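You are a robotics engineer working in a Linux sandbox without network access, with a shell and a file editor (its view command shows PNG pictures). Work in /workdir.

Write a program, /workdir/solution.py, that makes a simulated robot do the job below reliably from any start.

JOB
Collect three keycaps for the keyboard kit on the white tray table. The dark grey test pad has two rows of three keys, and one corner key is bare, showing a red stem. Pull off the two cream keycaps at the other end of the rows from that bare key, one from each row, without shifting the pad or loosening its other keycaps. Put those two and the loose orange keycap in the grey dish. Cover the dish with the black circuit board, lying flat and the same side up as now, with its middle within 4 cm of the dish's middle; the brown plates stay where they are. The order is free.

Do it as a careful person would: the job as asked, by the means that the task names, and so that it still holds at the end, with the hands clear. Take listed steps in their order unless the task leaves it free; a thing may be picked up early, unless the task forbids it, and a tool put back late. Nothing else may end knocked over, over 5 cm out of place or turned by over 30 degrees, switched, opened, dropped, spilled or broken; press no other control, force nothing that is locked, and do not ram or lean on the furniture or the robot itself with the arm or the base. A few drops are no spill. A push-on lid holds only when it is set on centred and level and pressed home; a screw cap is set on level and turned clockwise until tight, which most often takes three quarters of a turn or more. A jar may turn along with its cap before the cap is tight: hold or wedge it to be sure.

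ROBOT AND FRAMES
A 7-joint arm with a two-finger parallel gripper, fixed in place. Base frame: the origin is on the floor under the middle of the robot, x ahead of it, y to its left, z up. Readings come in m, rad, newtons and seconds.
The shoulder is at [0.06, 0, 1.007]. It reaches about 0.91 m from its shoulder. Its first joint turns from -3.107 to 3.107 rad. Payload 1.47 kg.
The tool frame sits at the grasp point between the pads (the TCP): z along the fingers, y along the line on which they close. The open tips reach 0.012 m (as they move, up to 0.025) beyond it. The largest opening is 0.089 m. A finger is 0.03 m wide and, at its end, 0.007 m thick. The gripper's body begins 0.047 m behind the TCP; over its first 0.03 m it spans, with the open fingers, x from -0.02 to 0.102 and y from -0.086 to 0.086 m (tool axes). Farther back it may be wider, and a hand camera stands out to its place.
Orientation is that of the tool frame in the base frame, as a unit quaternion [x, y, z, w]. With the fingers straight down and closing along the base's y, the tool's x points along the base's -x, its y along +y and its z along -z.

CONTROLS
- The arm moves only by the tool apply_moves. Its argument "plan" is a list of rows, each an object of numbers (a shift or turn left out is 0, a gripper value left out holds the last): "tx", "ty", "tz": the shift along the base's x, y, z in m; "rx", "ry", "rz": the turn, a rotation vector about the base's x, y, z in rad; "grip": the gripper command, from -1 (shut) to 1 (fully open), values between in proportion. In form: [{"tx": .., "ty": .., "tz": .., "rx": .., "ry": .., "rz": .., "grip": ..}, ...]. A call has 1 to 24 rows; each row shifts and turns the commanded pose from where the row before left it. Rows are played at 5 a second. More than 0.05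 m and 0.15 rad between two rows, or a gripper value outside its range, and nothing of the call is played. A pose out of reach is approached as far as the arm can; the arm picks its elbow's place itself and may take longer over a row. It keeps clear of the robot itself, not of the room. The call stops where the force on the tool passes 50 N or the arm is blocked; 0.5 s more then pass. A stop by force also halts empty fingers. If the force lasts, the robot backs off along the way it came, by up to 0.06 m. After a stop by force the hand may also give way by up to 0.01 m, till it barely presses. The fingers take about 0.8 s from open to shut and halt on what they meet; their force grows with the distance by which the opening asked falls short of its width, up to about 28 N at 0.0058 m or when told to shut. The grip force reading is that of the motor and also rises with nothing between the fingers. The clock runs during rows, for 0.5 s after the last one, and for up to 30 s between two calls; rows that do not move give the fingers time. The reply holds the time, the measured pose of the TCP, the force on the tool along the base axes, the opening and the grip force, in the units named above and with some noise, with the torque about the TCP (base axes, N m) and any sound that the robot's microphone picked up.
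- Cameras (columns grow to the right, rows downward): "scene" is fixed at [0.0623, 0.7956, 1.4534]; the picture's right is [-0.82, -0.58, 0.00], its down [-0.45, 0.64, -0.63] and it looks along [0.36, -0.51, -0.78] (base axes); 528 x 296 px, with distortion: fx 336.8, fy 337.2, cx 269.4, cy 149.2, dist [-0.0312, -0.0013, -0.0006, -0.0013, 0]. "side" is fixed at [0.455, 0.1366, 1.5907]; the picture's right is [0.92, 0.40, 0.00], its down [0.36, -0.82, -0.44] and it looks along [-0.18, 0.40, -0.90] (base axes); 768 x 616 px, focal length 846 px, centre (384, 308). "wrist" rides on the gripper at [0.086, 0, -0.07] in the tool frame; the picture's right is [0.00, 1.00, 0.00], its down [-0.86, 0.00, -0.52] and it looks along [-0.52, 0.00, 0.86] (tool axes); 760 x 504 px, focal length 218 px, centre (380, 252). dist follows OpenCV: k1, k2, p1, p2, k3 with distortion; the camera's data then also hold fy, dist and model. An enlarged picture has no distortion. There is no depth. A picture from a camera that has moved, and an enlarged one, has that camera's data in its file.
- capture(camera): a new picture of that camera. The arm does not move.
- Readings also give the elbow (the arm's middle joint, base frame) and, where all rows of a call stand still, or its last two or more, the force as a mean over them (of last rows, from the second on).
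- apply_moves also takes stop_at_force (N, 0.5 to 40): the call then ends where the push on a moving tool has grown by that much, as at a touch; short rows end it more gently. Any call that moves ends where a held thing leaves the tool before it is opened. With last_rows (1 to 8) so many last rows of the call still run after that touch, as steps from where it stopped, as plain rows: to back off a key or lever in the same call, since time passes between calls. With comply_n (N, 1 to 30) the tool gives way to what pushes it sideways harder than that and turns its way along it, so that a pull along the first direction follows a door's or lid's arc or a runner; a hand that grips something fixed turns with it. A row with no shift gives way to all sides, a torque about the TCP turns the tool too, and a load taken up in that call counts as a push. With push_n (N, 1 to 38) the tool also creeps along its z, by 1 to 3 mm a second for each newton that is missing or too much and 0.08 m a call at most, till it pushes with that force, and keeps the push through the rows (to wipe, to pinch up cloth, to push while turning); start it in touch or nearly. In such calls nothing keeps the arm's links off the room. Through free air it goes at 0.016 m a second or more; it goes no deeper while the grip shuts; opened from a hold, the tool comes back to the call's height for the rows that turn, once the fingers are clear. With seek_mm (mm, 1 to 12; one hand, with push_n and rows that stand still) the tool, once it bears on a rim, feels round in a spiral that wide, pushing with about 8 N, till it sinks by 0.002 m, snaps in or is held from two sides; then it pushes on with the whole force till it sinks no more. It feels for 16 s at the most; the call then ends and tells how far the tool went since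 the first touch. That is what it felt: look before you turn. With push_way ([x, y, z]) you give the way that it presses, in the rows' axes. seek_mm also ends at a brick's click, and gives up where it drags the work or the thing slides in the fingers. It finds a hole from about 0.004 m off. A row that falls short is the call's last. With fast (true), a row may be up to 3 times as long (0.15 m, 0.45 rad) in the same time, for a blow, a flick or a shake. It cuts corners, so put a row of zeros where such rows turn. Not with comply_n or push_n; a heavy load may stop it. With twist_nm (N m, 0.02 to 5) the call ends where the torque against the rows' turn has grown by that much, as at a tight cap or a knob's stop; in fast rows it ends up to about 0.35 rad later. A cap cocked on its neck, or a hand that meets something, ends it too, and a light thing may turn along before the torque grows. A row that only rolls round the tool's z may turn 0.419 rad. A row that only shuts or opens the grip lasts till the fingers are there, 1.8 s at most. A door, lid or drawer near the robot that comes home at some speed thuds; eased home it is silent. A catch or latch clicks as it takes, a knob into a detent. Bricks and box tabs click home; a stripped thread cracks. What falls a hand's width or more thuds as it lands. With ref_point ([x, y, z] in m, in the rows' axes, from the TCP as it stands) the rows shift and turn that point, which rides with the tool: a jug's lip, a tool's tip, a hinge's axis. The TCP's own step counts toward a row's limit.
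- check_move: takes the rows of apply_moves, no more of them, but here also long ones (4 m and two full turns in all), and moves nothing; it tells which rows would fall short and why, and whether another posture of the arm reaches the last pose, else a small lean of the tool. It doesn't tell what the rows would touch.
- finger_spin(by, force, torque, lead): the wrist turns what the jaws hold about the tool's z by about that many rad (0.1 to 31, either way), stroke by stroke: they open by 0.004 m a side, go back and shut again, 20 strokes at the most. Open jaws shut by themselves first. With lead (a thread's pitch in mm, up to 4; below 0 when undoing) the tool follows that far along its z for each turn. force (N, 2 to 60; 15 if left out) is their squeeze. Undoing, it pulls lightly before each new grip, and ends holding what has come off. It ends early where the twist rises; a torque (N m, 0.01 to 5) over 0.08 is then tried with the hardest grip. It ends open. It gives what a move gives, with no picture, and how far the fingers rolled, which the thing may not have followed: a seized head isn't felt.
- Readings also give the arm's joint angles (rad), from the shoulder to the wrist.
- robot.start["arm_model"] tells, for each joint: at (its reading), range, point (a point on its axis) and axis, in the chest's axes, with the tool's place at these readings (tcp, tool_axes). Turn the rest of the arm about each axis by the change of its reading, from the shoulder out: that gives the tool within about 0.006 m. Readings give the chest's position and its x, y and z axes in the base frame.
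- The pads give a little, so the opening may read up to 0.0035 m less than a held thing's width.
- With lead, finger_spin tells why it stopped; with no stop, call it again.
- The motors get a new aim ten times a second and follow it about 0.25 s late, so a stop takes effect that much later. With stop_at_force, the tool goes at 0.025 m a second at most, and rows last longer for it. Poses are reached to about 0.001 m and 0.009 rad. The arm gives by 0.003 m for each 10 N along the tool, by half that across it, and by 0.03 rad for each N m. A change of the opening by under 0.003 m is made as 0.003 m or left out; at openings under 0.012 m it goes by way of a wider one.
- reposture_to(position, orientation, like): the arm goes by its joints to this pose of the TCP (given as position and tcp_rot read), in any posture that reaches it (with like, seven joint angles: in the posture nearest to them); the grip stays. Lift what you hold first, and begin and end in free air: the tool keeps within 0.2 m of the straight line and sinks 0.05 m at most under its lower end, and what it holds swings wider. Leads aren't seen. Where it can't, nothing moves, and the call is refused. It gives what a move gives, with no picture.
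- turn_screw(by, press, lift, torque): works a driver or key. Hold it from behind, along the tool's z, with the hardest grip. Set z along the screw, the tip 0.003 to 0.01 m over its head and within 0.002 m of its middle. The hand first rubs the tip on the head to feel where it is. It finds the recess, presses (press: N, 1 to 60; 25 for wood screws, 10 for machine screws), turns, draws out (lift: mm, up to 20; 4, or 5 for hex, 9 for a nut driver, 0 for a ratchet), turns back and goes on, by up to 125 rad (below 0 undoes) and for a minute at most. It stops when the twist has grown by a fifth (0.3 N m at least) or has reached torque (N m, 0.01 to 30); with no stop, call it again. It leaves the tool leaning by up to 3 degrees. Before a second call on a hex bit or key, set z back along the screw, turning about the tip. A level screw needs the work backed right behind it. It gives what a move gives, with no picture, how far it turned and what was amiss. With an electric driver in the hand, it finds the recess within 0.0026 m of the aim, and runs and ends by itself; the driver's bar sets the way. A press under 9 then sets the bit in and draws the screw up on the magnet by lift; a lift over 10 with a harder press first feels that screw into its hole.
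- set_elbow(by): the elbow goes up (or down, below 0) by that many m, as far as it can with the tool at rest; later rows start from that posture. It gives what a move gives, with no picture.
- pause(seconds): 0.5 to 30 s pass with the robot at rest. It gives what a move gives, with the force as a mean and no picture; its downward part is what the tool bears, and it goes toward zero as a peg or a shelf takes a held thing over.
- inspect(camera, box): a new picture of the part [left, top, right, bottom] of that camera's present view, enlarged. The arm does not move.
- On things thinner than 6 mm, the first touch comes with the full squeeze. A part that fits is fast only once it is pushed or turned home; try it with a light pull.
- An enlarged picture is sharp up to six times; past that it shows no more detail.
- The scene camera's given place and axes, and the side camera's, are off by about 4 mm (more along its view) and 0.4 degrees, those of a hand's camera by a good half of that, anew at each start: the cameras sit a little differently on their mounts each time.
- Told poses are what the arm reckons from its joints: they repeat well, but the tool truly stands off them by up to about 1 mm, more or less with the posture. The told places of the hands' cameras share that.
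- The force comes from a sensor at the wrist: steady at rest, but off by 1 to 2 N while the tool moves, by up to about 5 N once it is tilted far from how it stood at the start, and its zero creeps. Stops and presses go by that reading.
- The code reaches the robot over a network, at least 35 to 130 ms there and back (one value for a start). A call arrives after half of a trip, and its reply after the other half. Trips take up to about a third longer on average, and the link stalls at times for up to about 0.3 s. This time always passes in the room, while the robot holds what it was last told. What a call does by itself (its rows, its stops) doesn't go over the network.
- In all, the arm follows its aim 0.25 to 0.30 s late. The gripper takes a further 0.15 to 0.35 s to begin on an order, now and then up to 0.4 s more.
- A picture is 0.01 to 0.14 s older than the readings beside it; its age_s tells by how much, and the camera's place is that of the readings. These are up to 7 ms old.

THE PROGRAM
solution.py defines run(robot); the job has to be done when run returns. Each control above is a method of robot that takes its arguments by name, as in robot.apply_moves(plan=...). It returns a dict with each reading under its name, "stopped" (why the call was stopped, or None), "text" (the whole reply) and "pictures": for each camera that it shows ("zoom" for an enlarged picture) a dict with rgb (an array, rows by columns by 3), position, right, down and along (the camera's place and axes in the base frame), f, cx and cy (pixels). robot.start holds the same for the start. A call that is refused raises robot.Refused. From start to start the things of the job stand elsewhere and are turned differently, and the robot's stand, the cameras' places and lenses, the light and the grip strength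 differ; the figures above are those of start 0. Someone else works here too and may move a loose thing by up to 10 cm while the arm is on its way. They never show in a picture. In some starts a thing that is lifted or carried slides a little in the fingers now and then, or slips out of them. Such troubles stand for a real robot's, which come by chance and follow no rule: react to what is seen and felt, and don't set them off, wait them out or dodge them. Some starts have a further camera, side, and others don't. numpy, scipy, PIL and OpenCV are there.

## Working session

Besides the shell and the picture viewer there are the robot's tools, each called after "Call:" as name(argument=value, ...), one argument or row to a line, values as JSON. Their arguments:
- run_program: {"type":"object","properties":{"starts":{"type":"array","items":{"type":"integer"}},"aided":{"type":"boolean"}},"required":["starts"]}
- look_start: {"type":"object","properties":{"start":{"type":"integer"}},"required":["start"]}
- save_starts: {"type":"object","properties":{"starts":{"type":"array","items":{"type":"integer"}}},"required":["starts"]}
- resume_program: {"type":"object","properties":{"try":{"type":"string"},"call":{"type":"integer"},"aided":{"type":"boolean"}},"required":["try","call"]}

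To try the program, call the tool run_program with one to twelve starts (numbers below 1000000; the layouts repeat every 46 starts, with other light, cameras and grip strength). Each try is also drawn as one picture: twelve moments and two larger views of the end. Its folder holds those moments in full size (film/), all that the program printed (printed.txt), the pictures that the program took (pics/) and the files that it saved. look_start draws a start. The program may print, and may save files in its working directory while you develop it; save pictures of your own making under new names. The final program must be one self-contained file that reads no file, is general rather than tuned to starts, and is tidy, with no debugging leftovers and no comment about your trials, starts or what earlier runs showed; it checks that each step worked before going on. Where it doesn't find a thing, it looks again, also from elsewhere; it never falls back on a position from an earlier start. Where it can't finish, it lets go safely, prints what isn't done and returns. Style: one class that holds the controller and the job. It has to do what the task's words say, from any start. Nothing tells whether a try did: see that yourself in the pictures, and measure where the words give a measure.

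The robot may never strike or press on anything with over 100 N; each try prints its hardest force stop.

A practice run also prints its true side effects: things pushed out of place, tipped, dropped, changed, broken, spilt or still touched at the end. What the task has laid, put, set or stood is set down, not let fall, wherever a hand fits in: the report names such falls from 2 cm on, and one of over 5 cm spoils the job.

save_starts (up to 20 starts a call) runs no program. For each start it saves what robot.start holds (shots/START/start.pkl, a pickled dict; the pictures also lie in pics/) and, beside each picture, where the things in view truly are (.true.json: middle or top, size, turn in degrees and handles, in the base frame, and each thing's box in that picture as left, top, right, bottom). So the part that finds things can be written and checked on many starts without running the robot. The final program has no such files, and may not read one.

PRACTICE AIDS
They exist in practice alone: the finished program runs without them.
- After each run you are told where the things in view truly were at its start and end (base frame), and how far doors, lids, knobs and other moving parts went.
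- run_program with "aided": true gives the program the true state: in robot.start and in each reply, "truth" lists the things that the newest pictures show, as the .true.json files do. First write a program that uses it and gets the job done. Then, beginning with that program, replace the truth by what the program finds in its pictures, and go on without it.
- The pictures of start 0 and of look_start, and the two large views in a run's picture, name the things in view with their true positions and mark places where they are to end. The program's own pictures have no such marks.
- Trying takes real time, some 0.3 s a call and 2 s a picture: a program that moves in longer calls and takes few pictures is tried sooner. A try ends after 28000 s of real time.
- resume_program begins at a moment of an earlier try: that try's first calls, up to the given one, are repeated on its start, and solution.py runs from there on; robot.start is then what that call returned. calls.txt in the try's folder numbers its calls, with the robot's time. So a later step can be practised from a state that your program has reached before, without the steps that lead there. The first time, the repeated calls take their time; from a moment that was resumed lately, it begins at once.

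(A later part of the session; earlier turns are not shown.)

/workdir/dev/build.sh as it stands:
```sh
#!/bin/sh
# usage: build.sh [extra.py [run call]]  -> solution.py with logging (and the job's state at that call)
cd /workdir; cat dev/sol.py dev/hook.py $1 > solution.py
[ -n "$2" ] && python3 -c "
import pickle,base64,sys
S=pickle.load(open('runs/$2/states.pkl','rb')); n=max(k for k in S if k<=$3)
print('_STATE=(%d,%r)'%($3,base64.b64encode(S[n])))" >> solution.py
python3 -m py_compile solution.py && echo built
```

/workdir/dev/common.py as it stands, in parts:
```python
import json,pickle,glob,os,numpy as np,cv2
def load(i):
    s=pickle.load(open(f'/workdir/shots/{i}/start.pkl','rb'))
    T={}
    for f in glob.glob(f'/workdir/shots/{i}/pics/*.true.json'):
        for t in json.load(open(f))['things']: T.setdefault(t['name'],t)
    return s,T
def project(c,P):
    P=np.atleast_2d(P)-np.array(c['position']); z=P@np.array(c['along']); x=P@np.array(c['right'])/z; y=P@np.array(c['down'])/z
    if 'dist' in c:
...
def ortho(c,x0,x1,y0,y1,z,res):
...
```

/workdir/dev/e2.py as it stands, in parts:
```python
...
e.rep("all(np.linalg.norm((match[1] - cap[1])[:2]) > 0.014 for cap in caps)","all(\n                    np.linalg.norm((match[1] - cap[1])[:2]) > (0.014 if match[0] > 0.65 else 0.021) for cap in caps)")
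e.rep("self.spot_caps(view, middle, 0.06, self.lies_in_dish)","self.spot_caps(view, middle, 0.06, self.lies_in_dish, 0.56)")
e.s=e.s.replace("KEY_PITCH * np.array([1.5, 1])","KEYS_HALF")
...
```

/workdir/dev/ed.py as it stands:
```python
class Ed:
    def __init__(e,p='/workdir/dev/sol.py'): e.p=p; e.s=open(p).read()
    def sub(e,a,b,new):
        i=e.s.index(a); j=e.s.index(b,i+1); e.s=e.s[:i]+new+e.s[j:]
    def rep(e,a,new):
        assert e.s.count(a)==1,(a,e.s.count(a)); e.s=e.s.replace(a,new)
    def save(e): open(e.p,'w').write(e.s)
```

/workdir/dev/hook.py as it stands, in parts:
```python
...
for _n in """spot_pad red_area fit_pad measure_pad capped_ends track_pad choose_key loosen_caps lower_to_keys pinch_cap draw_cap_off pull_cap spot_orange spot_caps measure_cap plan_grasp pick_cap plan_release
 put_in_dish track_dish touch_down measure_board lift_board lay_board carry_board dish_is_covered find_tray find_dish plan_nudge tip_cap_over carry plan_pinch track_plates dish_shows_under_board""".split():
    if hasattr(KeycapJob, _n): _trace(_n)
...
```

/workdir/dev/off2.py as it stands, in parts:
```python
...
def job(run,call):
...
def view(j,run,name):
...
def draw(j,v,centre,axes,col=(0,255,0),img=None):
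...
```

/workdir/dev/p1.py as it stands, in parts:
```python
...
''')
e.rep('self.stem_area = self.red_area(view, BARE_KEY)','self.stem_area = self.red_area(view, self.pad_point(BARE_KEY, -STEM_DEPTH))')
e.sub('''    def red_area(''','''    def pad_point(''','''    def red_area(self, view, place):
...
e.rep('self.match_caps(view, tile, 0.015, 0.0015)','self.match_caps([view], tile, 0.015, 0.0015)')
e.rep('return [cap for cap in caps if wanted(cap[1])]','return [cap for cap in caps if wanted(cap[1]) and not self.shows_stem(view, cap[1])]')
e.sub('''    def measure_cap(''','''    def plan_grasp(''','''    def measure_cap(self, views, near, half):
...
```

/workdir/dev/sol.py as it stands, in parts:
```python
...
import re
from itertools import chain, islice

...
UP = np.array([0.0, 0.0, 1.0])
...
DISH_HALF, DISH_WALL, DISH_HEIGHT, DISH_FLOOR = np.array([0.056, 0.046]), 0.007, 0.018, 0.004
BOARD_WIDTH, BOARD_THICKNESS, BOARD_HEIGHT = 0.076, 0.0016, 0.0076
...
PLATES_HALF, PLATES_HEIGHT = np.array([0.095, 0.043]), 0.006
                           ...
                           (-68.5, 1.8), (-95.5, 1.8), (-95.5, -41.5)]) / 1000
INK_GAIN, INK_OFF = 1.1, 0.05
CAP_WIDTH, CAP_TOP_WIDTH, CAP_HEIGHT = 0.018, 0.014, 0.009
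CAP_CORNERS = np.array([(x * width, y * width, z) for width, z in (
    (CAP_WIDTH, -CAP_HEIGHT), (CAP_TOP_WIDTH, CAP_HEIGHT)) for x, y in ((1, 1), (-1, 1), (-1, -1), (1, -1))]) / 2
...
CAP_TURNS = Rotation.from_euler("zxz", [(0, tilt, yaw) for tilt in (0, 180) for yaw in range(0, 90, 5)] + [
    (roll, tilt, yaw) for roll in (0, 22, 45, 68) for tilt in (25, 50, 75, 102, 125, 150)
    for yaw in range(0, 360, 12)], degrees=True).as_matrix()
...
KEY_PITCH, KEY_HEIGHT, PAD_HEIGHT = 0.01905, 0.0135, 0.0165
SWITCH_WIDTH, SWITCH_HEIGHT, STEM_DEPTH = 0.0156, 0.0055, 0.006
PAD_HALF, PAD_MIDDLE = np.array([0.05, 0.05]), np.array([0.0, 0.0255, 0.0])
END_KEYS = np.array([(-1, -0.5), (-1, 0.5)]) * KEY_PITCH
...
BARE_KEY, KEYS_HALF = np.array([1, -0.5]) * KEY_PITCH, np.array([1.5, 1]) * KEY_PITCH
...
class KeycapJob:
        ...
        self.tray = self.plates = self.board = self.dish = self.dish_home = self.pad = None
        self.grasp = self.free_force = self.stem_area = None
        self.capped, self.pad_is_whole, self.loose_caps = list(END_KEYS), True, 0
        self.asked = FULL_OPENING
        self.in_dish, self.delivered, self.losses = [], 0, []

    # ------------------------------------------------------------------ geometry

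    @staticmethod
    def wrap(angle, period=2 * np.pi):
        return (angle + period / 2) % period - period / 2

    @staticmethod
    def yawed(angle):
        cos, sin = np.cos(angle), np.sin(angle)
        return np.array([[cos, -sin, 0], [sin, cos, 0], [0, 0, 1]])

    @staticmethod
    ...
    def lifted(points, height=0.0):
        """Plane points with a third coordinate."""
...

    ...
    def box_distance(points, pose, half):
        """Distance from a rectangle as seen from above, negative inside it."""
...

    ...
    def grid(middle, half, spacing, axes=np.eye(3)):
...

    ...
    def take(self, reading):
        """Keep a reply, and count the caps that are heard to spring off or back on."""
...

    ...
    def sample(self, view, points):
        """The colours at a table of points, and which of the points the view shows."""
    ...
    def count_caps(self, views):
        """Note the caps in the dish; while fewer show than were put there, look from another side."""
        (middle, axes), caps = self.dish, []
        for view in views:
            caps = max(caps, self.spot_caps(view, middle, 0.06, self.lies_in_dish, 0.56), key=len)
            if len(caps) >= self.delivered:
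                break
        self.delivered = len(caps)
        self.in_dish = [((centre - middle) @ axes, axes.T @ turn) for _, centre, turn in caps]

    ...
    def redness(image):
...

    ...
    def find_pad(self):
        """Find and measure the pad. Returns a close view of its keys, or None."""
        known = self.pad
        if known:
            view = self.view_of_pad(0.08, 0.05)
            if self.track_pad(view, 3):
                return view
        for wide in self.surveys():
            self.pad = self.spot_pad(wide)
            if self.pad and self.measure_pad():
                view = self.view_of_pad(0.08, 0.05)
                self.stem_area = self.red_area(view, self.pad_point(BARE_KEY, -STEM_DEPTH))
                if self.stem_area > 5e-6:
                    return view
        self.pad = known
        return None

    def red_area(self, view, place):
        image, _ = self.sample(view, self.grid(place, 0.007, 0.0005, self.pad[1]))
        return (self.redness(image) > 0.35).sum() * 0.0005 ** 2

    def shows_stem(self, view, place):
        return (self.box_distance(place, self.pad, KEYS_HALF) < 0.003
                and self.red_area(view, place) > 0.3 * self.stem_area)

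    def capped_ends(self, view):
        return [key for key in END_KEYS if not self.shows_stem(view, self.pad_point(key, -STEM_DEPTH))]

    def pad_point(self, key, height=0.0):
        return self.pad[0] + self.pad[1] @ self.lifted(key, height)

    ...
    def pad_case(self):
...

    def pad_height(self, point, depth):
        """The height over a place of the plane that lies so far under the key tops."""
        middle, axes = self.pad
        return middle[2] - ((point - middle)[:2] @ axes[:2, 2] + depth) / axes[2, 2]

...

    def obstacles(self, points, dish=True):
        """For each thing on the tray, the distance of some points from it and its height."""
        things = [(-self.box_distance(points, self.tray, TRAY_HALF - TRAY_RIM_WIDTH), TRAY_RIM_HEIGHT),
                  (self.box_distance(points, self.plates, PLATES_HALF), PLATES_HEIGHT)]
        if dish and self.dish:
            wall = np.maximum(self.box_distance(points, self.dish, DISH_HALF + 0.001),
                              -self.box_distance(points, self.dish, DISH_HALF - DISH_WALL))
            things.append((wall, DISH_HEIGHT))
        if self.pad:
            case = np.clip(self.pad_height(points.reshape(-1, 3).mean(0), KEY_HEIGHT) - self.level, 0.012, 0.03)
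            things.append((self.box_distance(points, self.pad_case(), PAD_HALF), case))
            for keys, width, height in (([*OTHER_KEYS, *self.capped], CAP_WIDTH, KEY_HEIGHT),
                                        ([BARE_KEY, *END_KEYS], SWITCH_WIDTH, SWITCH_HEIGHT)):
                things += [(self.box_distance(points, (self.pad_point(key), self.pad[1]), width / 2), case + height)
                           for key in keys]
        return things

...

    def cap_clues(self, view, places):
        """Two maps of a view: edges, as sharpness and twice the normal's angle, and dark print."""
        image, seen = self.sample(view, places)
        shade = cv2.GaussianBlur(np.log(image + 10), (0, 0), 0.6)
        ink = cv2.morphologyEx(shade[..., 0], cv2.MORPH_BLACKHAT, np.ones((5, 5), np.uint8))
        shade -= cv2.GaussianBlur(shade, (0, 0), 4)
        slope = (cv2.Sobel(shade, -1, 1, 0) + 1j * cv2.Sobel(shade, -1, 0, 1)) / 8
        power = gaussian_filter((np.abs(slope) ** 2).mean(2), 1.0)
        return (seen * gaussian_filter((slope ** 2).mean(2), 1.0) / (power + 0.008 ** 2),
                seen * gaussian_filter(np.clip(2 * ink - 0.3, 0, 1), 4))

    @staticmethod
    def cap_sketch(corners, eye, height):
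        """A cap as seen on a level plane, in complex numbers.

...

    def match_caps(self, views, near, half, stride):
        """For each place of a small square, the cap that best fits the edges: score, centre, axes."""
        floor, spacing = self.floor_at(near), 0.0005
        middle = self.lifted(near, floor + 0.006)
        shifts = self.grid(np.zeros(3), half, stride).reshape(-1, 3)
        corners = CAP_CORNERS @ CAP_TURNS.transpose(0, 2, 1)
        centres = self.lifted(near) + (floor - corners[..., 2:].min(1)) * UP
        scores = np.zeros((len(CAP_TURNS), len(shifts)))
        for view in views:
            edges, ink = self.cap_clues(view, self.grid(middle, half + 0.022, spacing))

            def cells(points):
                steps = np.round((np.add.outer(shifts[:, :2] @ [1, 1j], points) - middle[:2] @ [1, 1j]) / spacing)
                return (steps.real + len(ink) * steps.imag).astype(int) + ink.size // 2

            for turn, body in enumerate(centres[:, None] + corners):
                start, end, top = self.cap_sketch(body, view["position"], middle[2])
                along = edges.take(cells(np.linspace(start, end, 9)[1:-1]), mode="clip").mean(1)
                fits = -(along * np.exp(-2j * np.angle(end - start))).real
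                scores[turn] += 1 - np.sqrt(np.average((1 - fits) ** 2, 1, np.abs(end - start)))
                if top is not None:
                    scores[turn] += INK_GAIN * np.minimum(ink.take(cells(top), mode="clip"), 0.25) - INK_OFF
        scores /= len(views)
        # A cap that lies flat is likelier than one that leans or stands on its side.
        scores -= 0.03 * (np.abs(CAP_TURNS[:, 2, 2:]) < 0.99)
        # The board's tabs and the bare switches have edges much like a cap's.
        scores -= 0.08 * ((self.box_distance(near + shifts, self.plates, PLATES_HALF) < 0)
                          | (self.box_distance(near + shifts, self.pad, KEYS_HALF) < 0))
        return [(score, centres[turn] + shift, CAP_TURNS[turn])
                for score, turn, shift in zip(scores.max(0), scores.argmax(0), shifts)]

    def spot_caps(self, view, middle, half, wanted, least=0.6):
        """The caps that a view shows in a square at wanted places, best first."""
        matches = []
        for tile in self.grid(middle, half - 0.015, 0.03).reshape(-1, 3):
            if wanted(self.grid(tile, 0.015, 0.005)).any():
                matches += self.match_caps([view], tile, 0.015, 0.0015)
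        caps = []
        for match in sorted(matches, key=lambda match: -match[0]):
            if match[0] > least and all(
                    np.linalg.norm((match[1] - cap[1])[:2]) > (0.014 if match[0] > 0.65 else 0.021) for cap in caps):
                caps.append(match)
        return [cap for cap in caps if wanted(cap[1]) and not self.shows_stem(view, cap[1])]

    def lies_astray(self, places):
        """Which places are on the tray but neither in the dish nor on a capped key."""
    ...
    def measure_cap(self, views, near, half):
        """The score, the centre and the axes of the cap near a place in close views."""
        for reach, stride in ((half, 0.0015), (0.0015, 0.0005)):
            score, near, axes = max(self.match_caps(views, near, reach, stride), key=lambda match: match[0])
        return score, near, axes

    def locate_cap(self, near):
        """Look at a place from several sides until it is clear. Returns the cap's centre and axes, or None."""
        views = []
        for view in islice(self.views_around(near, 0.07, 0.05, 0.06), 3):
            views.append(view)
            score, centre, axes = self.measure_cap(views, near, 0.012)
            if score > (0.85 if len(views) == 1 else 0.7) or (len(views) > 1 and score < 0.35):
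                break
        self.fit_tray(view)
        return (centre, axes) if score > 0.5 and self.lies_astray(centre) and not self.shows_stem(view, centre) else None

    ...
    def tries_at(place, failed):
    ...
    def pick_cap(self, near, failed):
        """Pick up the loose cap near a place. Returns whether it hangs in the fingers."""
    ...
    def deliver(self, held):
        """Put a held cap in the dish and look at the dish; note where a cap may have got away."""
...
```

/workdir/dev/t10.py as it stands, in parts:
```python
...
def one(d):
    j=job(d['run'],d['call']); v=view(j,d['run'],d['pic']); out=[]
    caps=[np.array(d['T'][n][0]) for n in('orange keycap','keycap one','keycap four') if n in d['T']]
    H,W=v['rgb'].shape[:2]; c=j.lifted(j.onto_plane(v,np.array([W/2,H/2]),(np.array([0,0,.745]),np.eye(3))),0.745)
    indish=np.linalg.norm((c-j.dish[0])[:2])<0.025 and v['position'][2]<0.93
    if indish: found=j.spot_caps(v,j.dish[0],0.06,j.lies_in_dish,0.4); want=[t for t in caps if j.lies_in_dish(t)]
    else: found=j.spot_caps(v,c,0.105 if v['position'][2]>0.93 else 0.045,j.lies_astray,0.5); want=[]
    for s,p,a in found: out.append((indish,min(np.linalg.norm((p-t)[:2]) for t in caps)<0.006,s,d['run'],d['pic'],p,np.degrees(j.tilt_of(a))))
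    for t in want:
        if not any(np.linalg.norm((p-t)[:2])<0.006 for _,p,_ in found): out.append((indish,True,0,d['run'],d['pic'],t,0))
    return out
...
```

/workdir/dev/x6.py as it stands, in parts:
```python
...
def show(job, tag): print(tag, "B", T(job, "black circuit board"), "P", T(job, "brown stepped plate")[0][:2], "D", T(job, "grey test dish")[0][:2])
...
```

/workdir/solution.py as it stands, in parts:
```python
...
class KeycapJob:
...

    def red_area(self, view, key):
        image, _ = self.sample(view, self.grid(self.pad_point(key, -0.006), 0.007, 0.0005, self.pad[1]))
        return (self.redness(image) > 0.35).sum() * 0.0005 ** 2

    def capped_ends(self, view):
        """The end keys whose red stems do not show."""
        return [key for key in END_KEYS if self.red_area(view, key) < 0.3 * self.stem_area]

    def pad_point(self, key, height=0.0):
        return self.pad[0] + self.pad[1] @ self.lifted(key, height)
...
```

```bash
cd /workdir/dev; cat > t11.py <<'E'
from off2 import *
ims=[]
for run,call,name,p,ax in (('062_start8',115,'133_zoom',[0.5142,0.4661,0.7618],np.diag([1,-1,-1])),('062_start41',82,'102_zoom',[0.5186,0.4601,0.7444],np.eye(3)),('062_start26',139,'167_zoom',[0.578,0.6317,0.7508],np.eye(3))):
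    j=job(run,call); v=view(j,run,name); i=draw(j,v,np.array(p),ax); ims.append(cv2.resize(i,(480,440)))
cv2.imwrite('m.png',np.hstack(ims)[:,:,::-1])
E
python3 t11.py
```

```text
(no output)
```

View /workdir/dev/m.png

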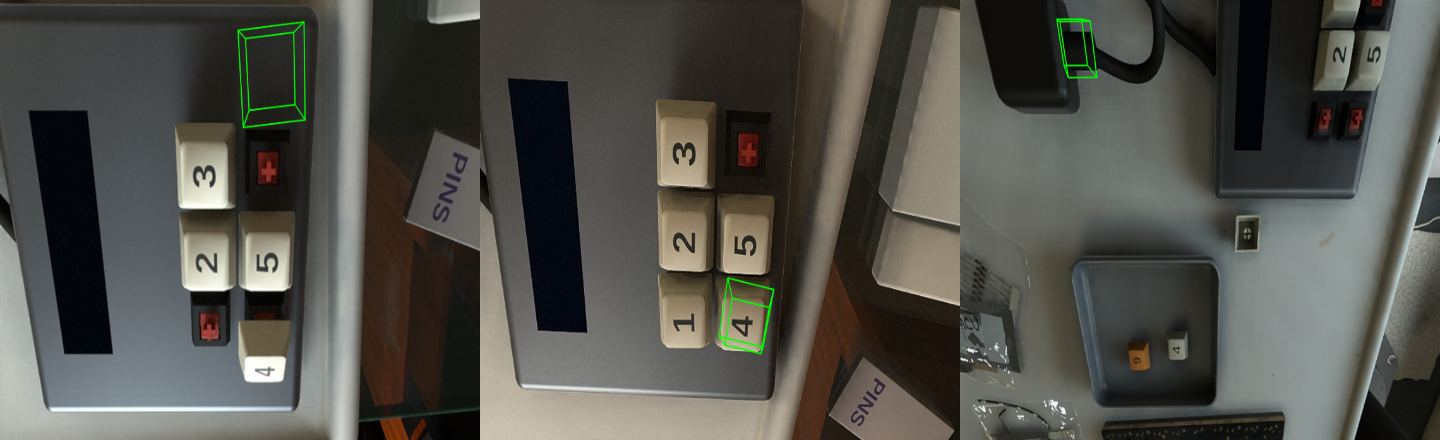

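```bash
cd /workdir/dev; cat > p3.py <<'E'
from ed import Ed
e=Ed()
e.sub('''    def cap_clues(''','''    @staticmethod
    def cap_sketch''','''    def cap_clues(self, view, places):
        """Two maps of a view: the edges of light things, with twice their angle, and dark print."""
        image, seen = self.sample(view, places)
        shade, square = cv2.GaussianBlur(np.log(image + 10), (0, 0), 0.6), np.ones((5, 5), np.uint8)
        light = cv2.dilate(image[..., 0], square) / np.percentile(view["rgb"][::4, ::4, 0], 90)
        weight = seen * np.clip(4 * light - 1.4, 0, 1)
        ink = cv2.morphologyEx(shade[..., 0], cv2.MORPH_BLACKHAT, square)
        shade -= cv2.GaussianBlur(shade, (0, 0), 4)
        slope = (cv2.Sobel(shade, -1, 1, 0) + 1j * cv2.Sobel(shade, -1, 0, 1)) / 8
        power = gaussian_filter((np.abs(slope) ** 2).mean(2), 1.0)
        edges = weight * gaussian_filter((slope ** 2).mean(2), 1.0) / (power + 0.008 ** 2)
        return edges.astype(np.complex64), gaussian_filter(weight * np.clip(2 * ink - 0.3, 0, 1), 4)

''')
e.sub('''    def match_caps(''','''        caps = []
        for match in sorted''','''    def match_caps(self, views, near, half, stride):
        """For each place of a small level square, the cap lying there that fits best: score, centre, axes."""
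        spacing, middle = 0.0005, near + 0.006 * UP
        shifts = self.grid(np.zeros(3), half, stride).reshape(-1, 3)
        corners = CAP_CORNERS @ CAP_TURNS.transpose(0, 2, 1)
        centres = near - corners[..., 2:].min(1) * UP
        places = self.grid(middle, half + 0.022, spacing)

        def cell(offset):
            return (np.round(offset.real / spacing) + len(places) * np.round(offset.imag / spacing)).astype(int)

        cells, origin = cell(shifts[:, :2] @ [1, 1j]) + len(places) ** 2 // 2, middle[:2] @ [1, 1j]
        scores = np.zeros((len(CAP_TURNS), len(shifts)))
        for view in views:
            edges, ink = self.cap_clues(view, places)
            for turn, body in enumerate(centres[:, None] + corners):
                start, end, top = self.cap_sketch(body, view["position"], middle[2])
                points = start + (end - start) * np.linspace(0.15, 0.85, 7)[:, None]
                along = edges.take(cells[:, None, None] + cell(points - origin), mode="clip").mean(1)
                fits = -(along * np.exp(-2j * np.angle(end - start))).real
                scores[turn] += 1 - np.sqrt(np.average((1 - fits) ** 2, 1, np.abs(end - start)))
                if top is not None:
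                    scores[turn] += np.minimum(1.1 * ink.take(cells + cell(top - origin), mode="clip"), 0.27) - 0.05
        # A cap that lies flat is likelier than one that leans or stands on its side.
        scores = scores / len(views) - 0.03 * (np.abs(CAP_TURNS[:, 2, 2:]) < 0.99)
        return [(score, centres[turn] + shift, CAP_TURNS[turn])
                for score, turn, shift in zip(scores.max(0), scores.argmax(0), shifts)]

    def spot_caps(self, view, middle, half, wanted):
        """The caps that a view shows in a square at wanted places, best first."""
        matches = []
        for tile in self.grid(middle, half - 0.015, 0.03).reshape(-1, 3):
            places = self.grid(tile, 0.015, 0.0015).reshape(-1, 3)
            floors = self.floor_at(places)
            steps = np.round((floors - self.level) / 0.004)
            for step in np.unique(steps[wanted(places)]):
                near = self.lifted(tile, floors[steps == step].mean())
                matches += compress(self.match_caps([view], near, 0.015, 0.0015), steps == step)
''')
e.rep('''            if match[0] > least and all(
                    np.linalg.norm((match[1] - cap[1])[:2]) > (0.014 if match[0] > 0.65 else 0.021) for cap in caps):''','''            if match[0] > 0.6 and all(
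                    np.linalg.norm((match[1] - cap[1])[:2]) > (0.014 if match[0] > 0.7 else 0.021) for cap in caps):''')
e.rep('self.lies_in_dish, 0.56)','self.lies_in_dish)')
e.rep('return [cap for cap in caps if wanted(cap[1]) and not self.shows_stem(view, cap[1])]','return [cap for cap in caps if wanted(cap[1])]')
e.rep('score > 0.5 and self.lies_astray(centre) and not self.shows_stem(view, centre) else None','score > 0.55 and self.lies_astray(centre) else None')
e.rep('''            score, near, axes = max(self.match_caps(views, near, reach, stride), key=lambda match: match[0])
''','''            matches = self.match_caps(views, self.lifted(near, self.floor_at(near)), reach, stride)
            score, near, axes = max(matches, key=lambda match: match[0])
''')
e.rep('INK_GAIN, INK_OFF = 1.1, 0.05\n','')
e.rep('import chain, islice','import chain, compress, islice')
e.sub('''    def red_area(''','''    def pad_point(''','''    def red_area(self, view, key):
        image, _ = self.sample(view, self.grid(self.pad_point(key, -STEM_DEPTH), 0.007, 0.0005, self.pad[1]))
        return (self.redness(image) > 0.35).sum() * 0.0005 ** 2

    def capped_ends(self, view):
        """The end keys whose red stems do not show."""
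        return [key for key in END_KEYS if self.red_area(view, key) < 0.3 * self.stem_area]

''')
e.rep('self.red_area(view, self.pad_point(BARE_KEY, -STEM_DEPTH))','self.red_area(view, BARE_KEY)')
e.sub('''    def pad_height(''','''    def obstacles(''','''    def pad_height(self, points, depth):
        """The height over some places of the plane that lies so far under the key tops."""
        middle, axes = self.pad
        return middle[2] - ((points - middle)[..., :2] @ axes[:2, 2] + depth) / axes[2, 2]

    def floor_at(self, points):
        """The height of whatever a small thing at each of some places lies on."""
        return np.select([self.box_distance(points, self.dish, DISH_HALF) < 0,
                          self.box_distance(points, self.pad, KEYS_HALF) < 0,
                          self.box_distance(points, self.pad_case(), PAD_HALF) < 0,
                          self.box_distance(points, self.plates, PLATES_HALF) < -0.004],
                         [self.level + DISH_FLOOR, self.pad_height(points, CAP_HEIGHT),
                          self.pad_height(points, KEY_HEIGHT), self.level + BOARD_HEIGHT], self.level)

''')
e.save()
E
python3 p3.py; sed -i 's/j.lies_in_dish,0.4)/j.lies_in_dish)/; s/j.lies_astray,0.5)/j.lies_astray)/' t10.py; sed -i 's/^D=\[/import off2,inspect,textwrap\nexec(textwrap.dedent(inspect.getsource(KeycapJob.spot_caps)).replace("> 0.6 and","> 0.45 and"),sol.__dict__); KeycapJob.spot_caps=sol.spot_caps\nD=[/' t10.py; export OMP_NUM_THREADS=1 OPENBLAS_NUM_THREADS=1; time python3 t10.py
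```

```text
dish 134 0
  good 0.58 060_start1 218_zoom [0.3543 0.6082 0.7486] 0.0
  good 0.60 060_start1 187_zoom [0.3543 0.6082 0.7486] 0.0
  good 0.60 060_start1 165_zoom [0.3543 0.6082 0.7486] 0.0
  good 0.60 062_start45 170_zoom [0.4534 0.4788 0.7488] 0.0
  good 0.62 060_start1 218_zoom [0.3408 0.6517 0.7486] 8.537736462515939e-07
  good 0.62 062_start24 137_zoom [0.4502 0.5062 0.7485] 0.0
stray 16 4
  good 0.68 062_start7 169_zoom [0.5163 0.5605 0.7446] 0.0
  good 0.72 062_start8 141_zoom [0.5079 0.3995 0.7644] 150.0
  good 0.83 062_start7 191_zoom [0.5167 0.5596 0.7491] 24.99999999999999
  good 0.84 062_start7 180_zoom [0.5179 0.56   0.7446] 0.0
  good 0.86 062_start7 202_zoom [0.5163 0.5586 0.7491] 24.99999999999999
  good 0.87 062_start7 214_zoom [0.5166 0.5607 0.7446] 0.0
  bad 0.73 062_start7 264_zoom [0.5492 0.4064 0.7659] 180.0
  bad 0.72 062_start7 275_zoom [0.5498 0.4063 0.7659] 180.0
  bad 0.71 062_start7 253_zoom [0.5495 0.407  0.7659] 180.0
  bad 0.51 062_start26 193_zoom [0.3752 0.4834 0.7563] 150.0
real	5m1.333s
user	9m17.334s
sys	0m5.127s
```

```bash
cd /workdir/dev; cat > t11.py <<'E'
from off2 import *
ims=[];L=[]
for run,call,name,p,ax in (('060_start1',170,'218_zoom',[0.3543,0.6082,0.7486],np.eye(3)),('062_start45',140,'170_zoom',[0.4534,0.4788,0.7488],np.eye(3)),('062_start7',225,'264_zoom',[0.5492,0.4064,0.7659],np.diag([1,-1,-1]))):
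    j=job(run,call); v=view(j,run,name); i=draw(j,v,np.array(p),ax); ims.append(cv2.resize(i,(480,440)))
    img,_=j.sample(v,j.grid(np.array(p),0.012,0.0005)); print(np.percentile(v['rgb'][...,0],[50,90,99]),np.percentile(img[...,0],[10,50,75,90]))
cv2.imwrite('m.png',np.hstack(ims)[:,:,::-1])
E
python3 t11.py
```

```text
[132. 191. 212.] [ 44.25    64.6094 139.6562 174.5938]
[138. 186. 197.] [ 50.7385  74.0913 151.7864 184.236 ]
[ 82. 129. 237.] [  6.      61.7812  96.2188 152.6875]
```

View /workdir/dev/m.png

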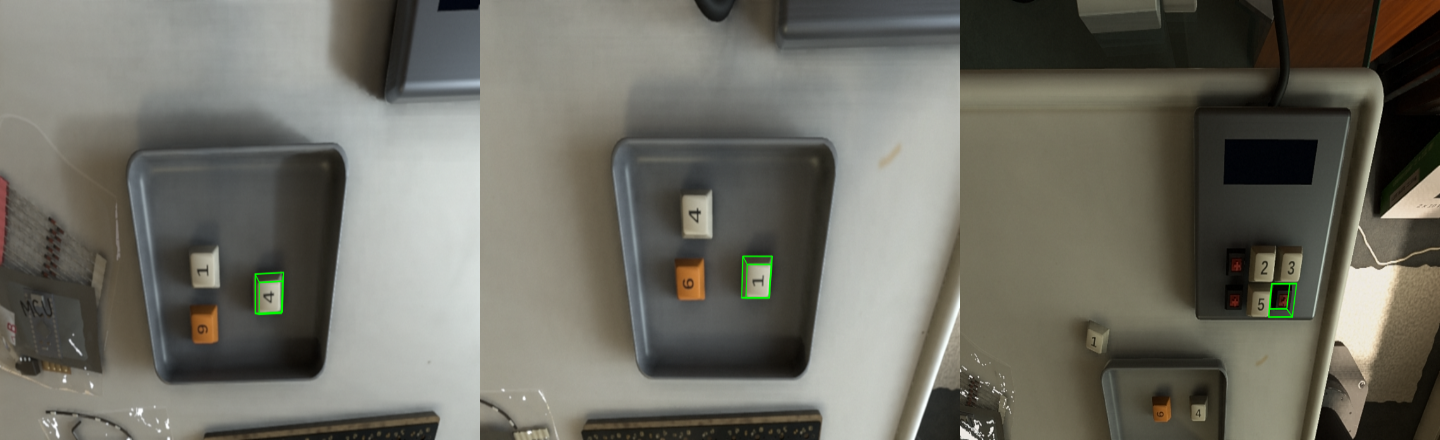

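```bash
cd /workdir/dev; cat > p4.py <<'E'
from ed import Ed
e=Ed()
e.sub('''    def cap_clues(''','''    @staticmethod
    def cap_sketch''','''    def cap_clues(self, view, places):
        """Two maps of a view: its edges, as sharpness and twice their angle, and its dark print."""
        image, seen = self.sample(view, places)
        shade = cv2.GaussianBlur(np.log(image + 10), (0, 0), 0.6)
        ink = cv2.morphologyEx(shade[..., 0], cv2.MORPH_BLACKHAT, np.ones((5, 5), np.uint8))
        shade -= cv2.GaussianBlur(shade, (0, 0), 4)
        slope = (cv2.Sobel(shade, -1, 1, 0) + 1j * cv2.Sobel(shade, -1, 0, 1)) / 8
        power = gaussian_filter((np.abs(slope) ** 2).mean(2), 1.0)
        edges = seen * gaussian_filter((slope ** 2).mean(2), 1.0) / (power + 0.008 ** 2)
        return edges.astype(np.complex64), seen * gaussian_filter(np.clip(2 * ink - 0.3, 0, 1), 4)

''')
e.rep('''(np.abs(CAP_TURNS[:, 2, 2:]) < 0.99)
''','''(np.abs(CAP_TURNS[:, 2, 2:]) < 0.99)
        # The board's tabs and the bare switches have edges much like a cap's.
        scores -= 0.08 * ((self.box_distance(near + shifts, self.plates, PLATES_HALF) < 0)
                          | (self.box_distance(near + shifts, self.pad, KEYS_HALF) < 0))
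''')
e.rep('self.stem_area = self.red_area(view, BARE_KEY)','self.stem_area = self.red_area(view, self.pad_point(BARE_KEY, -STEM_DEPTH))')
e.sub('''    def red_area(''','''    def pad_point(''','''    def red_area(self, view, place):
        image, _ = self.sample(view, self.grid(place, 0.007, 0.0005, self.pad[1]))
        return (self.redness(image) > 0.35).sum() * 0.0005 ** 2

    def shows_stem(self, view, place):
        return (self.box_distance(place, self.pad, KEYS_HALF) < 0.003
                and self.red_area(view, place) > 0.3 * self.stem_area)

    def capped_ends(self, view):
        return [key for key in END_KEYS if not self.shows_stem(view, self.pad_point(key, -STEM_DEPTH))]

''')
e.rep('return [cap for cap in caps if wanted(cap[1])]','return [cap for cap in caps if wanted(cap[1]) and not self.shows_stem(view, cap[1])]')
e.rep('''        return (centre, axes) if score > 0.55 and self.lies_astray(centre) else None
''','''        if score < 0.55 or not self.lies_astray(centre) or self.shows_stem(view, centre):
            return None
        return centre, axes
''')
e.save()
E
python3 p4.py; export OMP_NUM_THREADS=1 OPENBLAS_NUM_THREADS=1; time python3 t10.py
```

```text
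dish 134 6
  good 0.84 060_start16 107_zoom [0.4267 0.5955 0.7487] 0.0
  good 0.86 060_start16 136_zoom [0.4282 0.5955 0.7487] 0.0
  good 0.87 060_start1 165_zoom [0.3693 0.6472 0.7486] 180.0
  good 0.87 060_start1 218_zoom [0.3693 0.6472 0.7486] 180.0
  good 0.87 060_start1 187_zoom [0.3693 0.6472 0.7486] 180.0
  good 0.87 060_start1 218_zoom [0.3438 0.6502 0.7486] 180.0
  bad 0.51 062_start24 137_zoom [0.4742 0.5647 0.7514] 150.0
  bad 0.50 060_start5 169_zoom [0.3856 0.5413 0.7532] 149.99999999999997
  bad 0.49 060_start5 137_zoom [0.3856 0.5413 0.7532] 149.99999999999997
  bad 0.48 062_start24 137_zoom [0.4517 0.5272 0.7485] 180.0
  bad 0.46 062_start24 108_zoom [0.4712 0.5647 0.7514] 150.0
  bad 0.46 060_start5 109_zoom [0.3856 0.5413 0.7532] 149.99999999999997
stray 18 37
  good 0.69 062_start8 133_zoom [0.5082 0.3986 0.7644] 150.0
  good 0.72 062_start8 149_zoom [0.5072 0.3989 0.7644] 150.0
  good 0.73 062_start8 141_zoom [0.5079 0.3995 0.7644] 150.0
  good 0.75 062_start7 169_zoom [0.5163 0.5605 0.7446] 0.0
  good 0.90 062_start7 191_zoom [0.5167 0.5611 0.7446] 8.537736462515939e-07
  good 0.91 062_start7 264_zoom [0.5177 0.5624 0.7446] 8.537736462515939e-07
  bad 0.81 062_start8 133_zoom [0.5142 0.4661 0.7618] 179.99999914622634
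  bad 0.60 062_start26 167_zoom [0.578  0.6317 0.7508] 101.99999999999999
  bad 0.56 062_start7 253_zoom [0.6095 0.446  0.7672] 150.0
  bad 0.54 062_start26 193_zoom [0.3737 0.4819 0.7567] 150.0
  bad 0.54 062_start8 141_zoom [0.5184 0.4685 0.7658] 150.0
  bad 0.54 062_start26 193_zoom [0.5447 0.5254 0.7638] 150.0
  bad 0.54 062_start7 242_zoom [0.612  0.4012 0.7696] 124.99999999999999
  bad 0.53 062_start7 220_zoom [0.5431 0.3872 0.761 ] 180.0
  bad 0.53 062_start7 240_zoom [0.6115 0.4426 0.769 ] 102.0
  bad 0.52 062_start8 149_zoom [0.5162 0.4694 0.7662] 150.0
  bad 0.52 062_start7 236_zoom [0.5493 0.4566 0.7607] 180.0
  bad 0.51 062_start7 235_zoom [0.6091 0.4432 0.7692] 125.00000000000001
  bad 0.51 062_start7 264_zoom [0.6122 0.4004 0.7696] 124.99999999999999
  bad 0.51 062_start0 053_zoom [0.457  0.5112 0.7645] 150.0
real	5m20.141s
user	9m51.569s
sys	0m5.268s
```

```bash
cd /workdir/dev; cat > p5.py <<'E'
from ed import Ed
e=Ed()
e.rep('''            strays = self.losses and self.spot_caps(view, self.pad_point(END_KEYS.mean(0)), 0.03, self.lies_astray)
            if strays and len(failed) < 3:
                self.deliver(self.pick_cap(strays[0][1], failed))
''','''            caps = self.losses and self.spot_caps(view, self.pad_point(END_KEYS.mean(0)), 0.03, self.lies_astray)
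            strays = [centre for _, centre, _ in caps if self.tries_at(centre, failed) < 2]
            if strays:
                self.deliver(self.pick_cap(strays[0], failed))
''')
e.save()
E
python3 p5.py; cd ..; sed -i 's/ put_in_dish track_dish/ locate_cap put_in_dish track_dish/' dev/hook.py; sh dev/build.sh
```

```text
built
```

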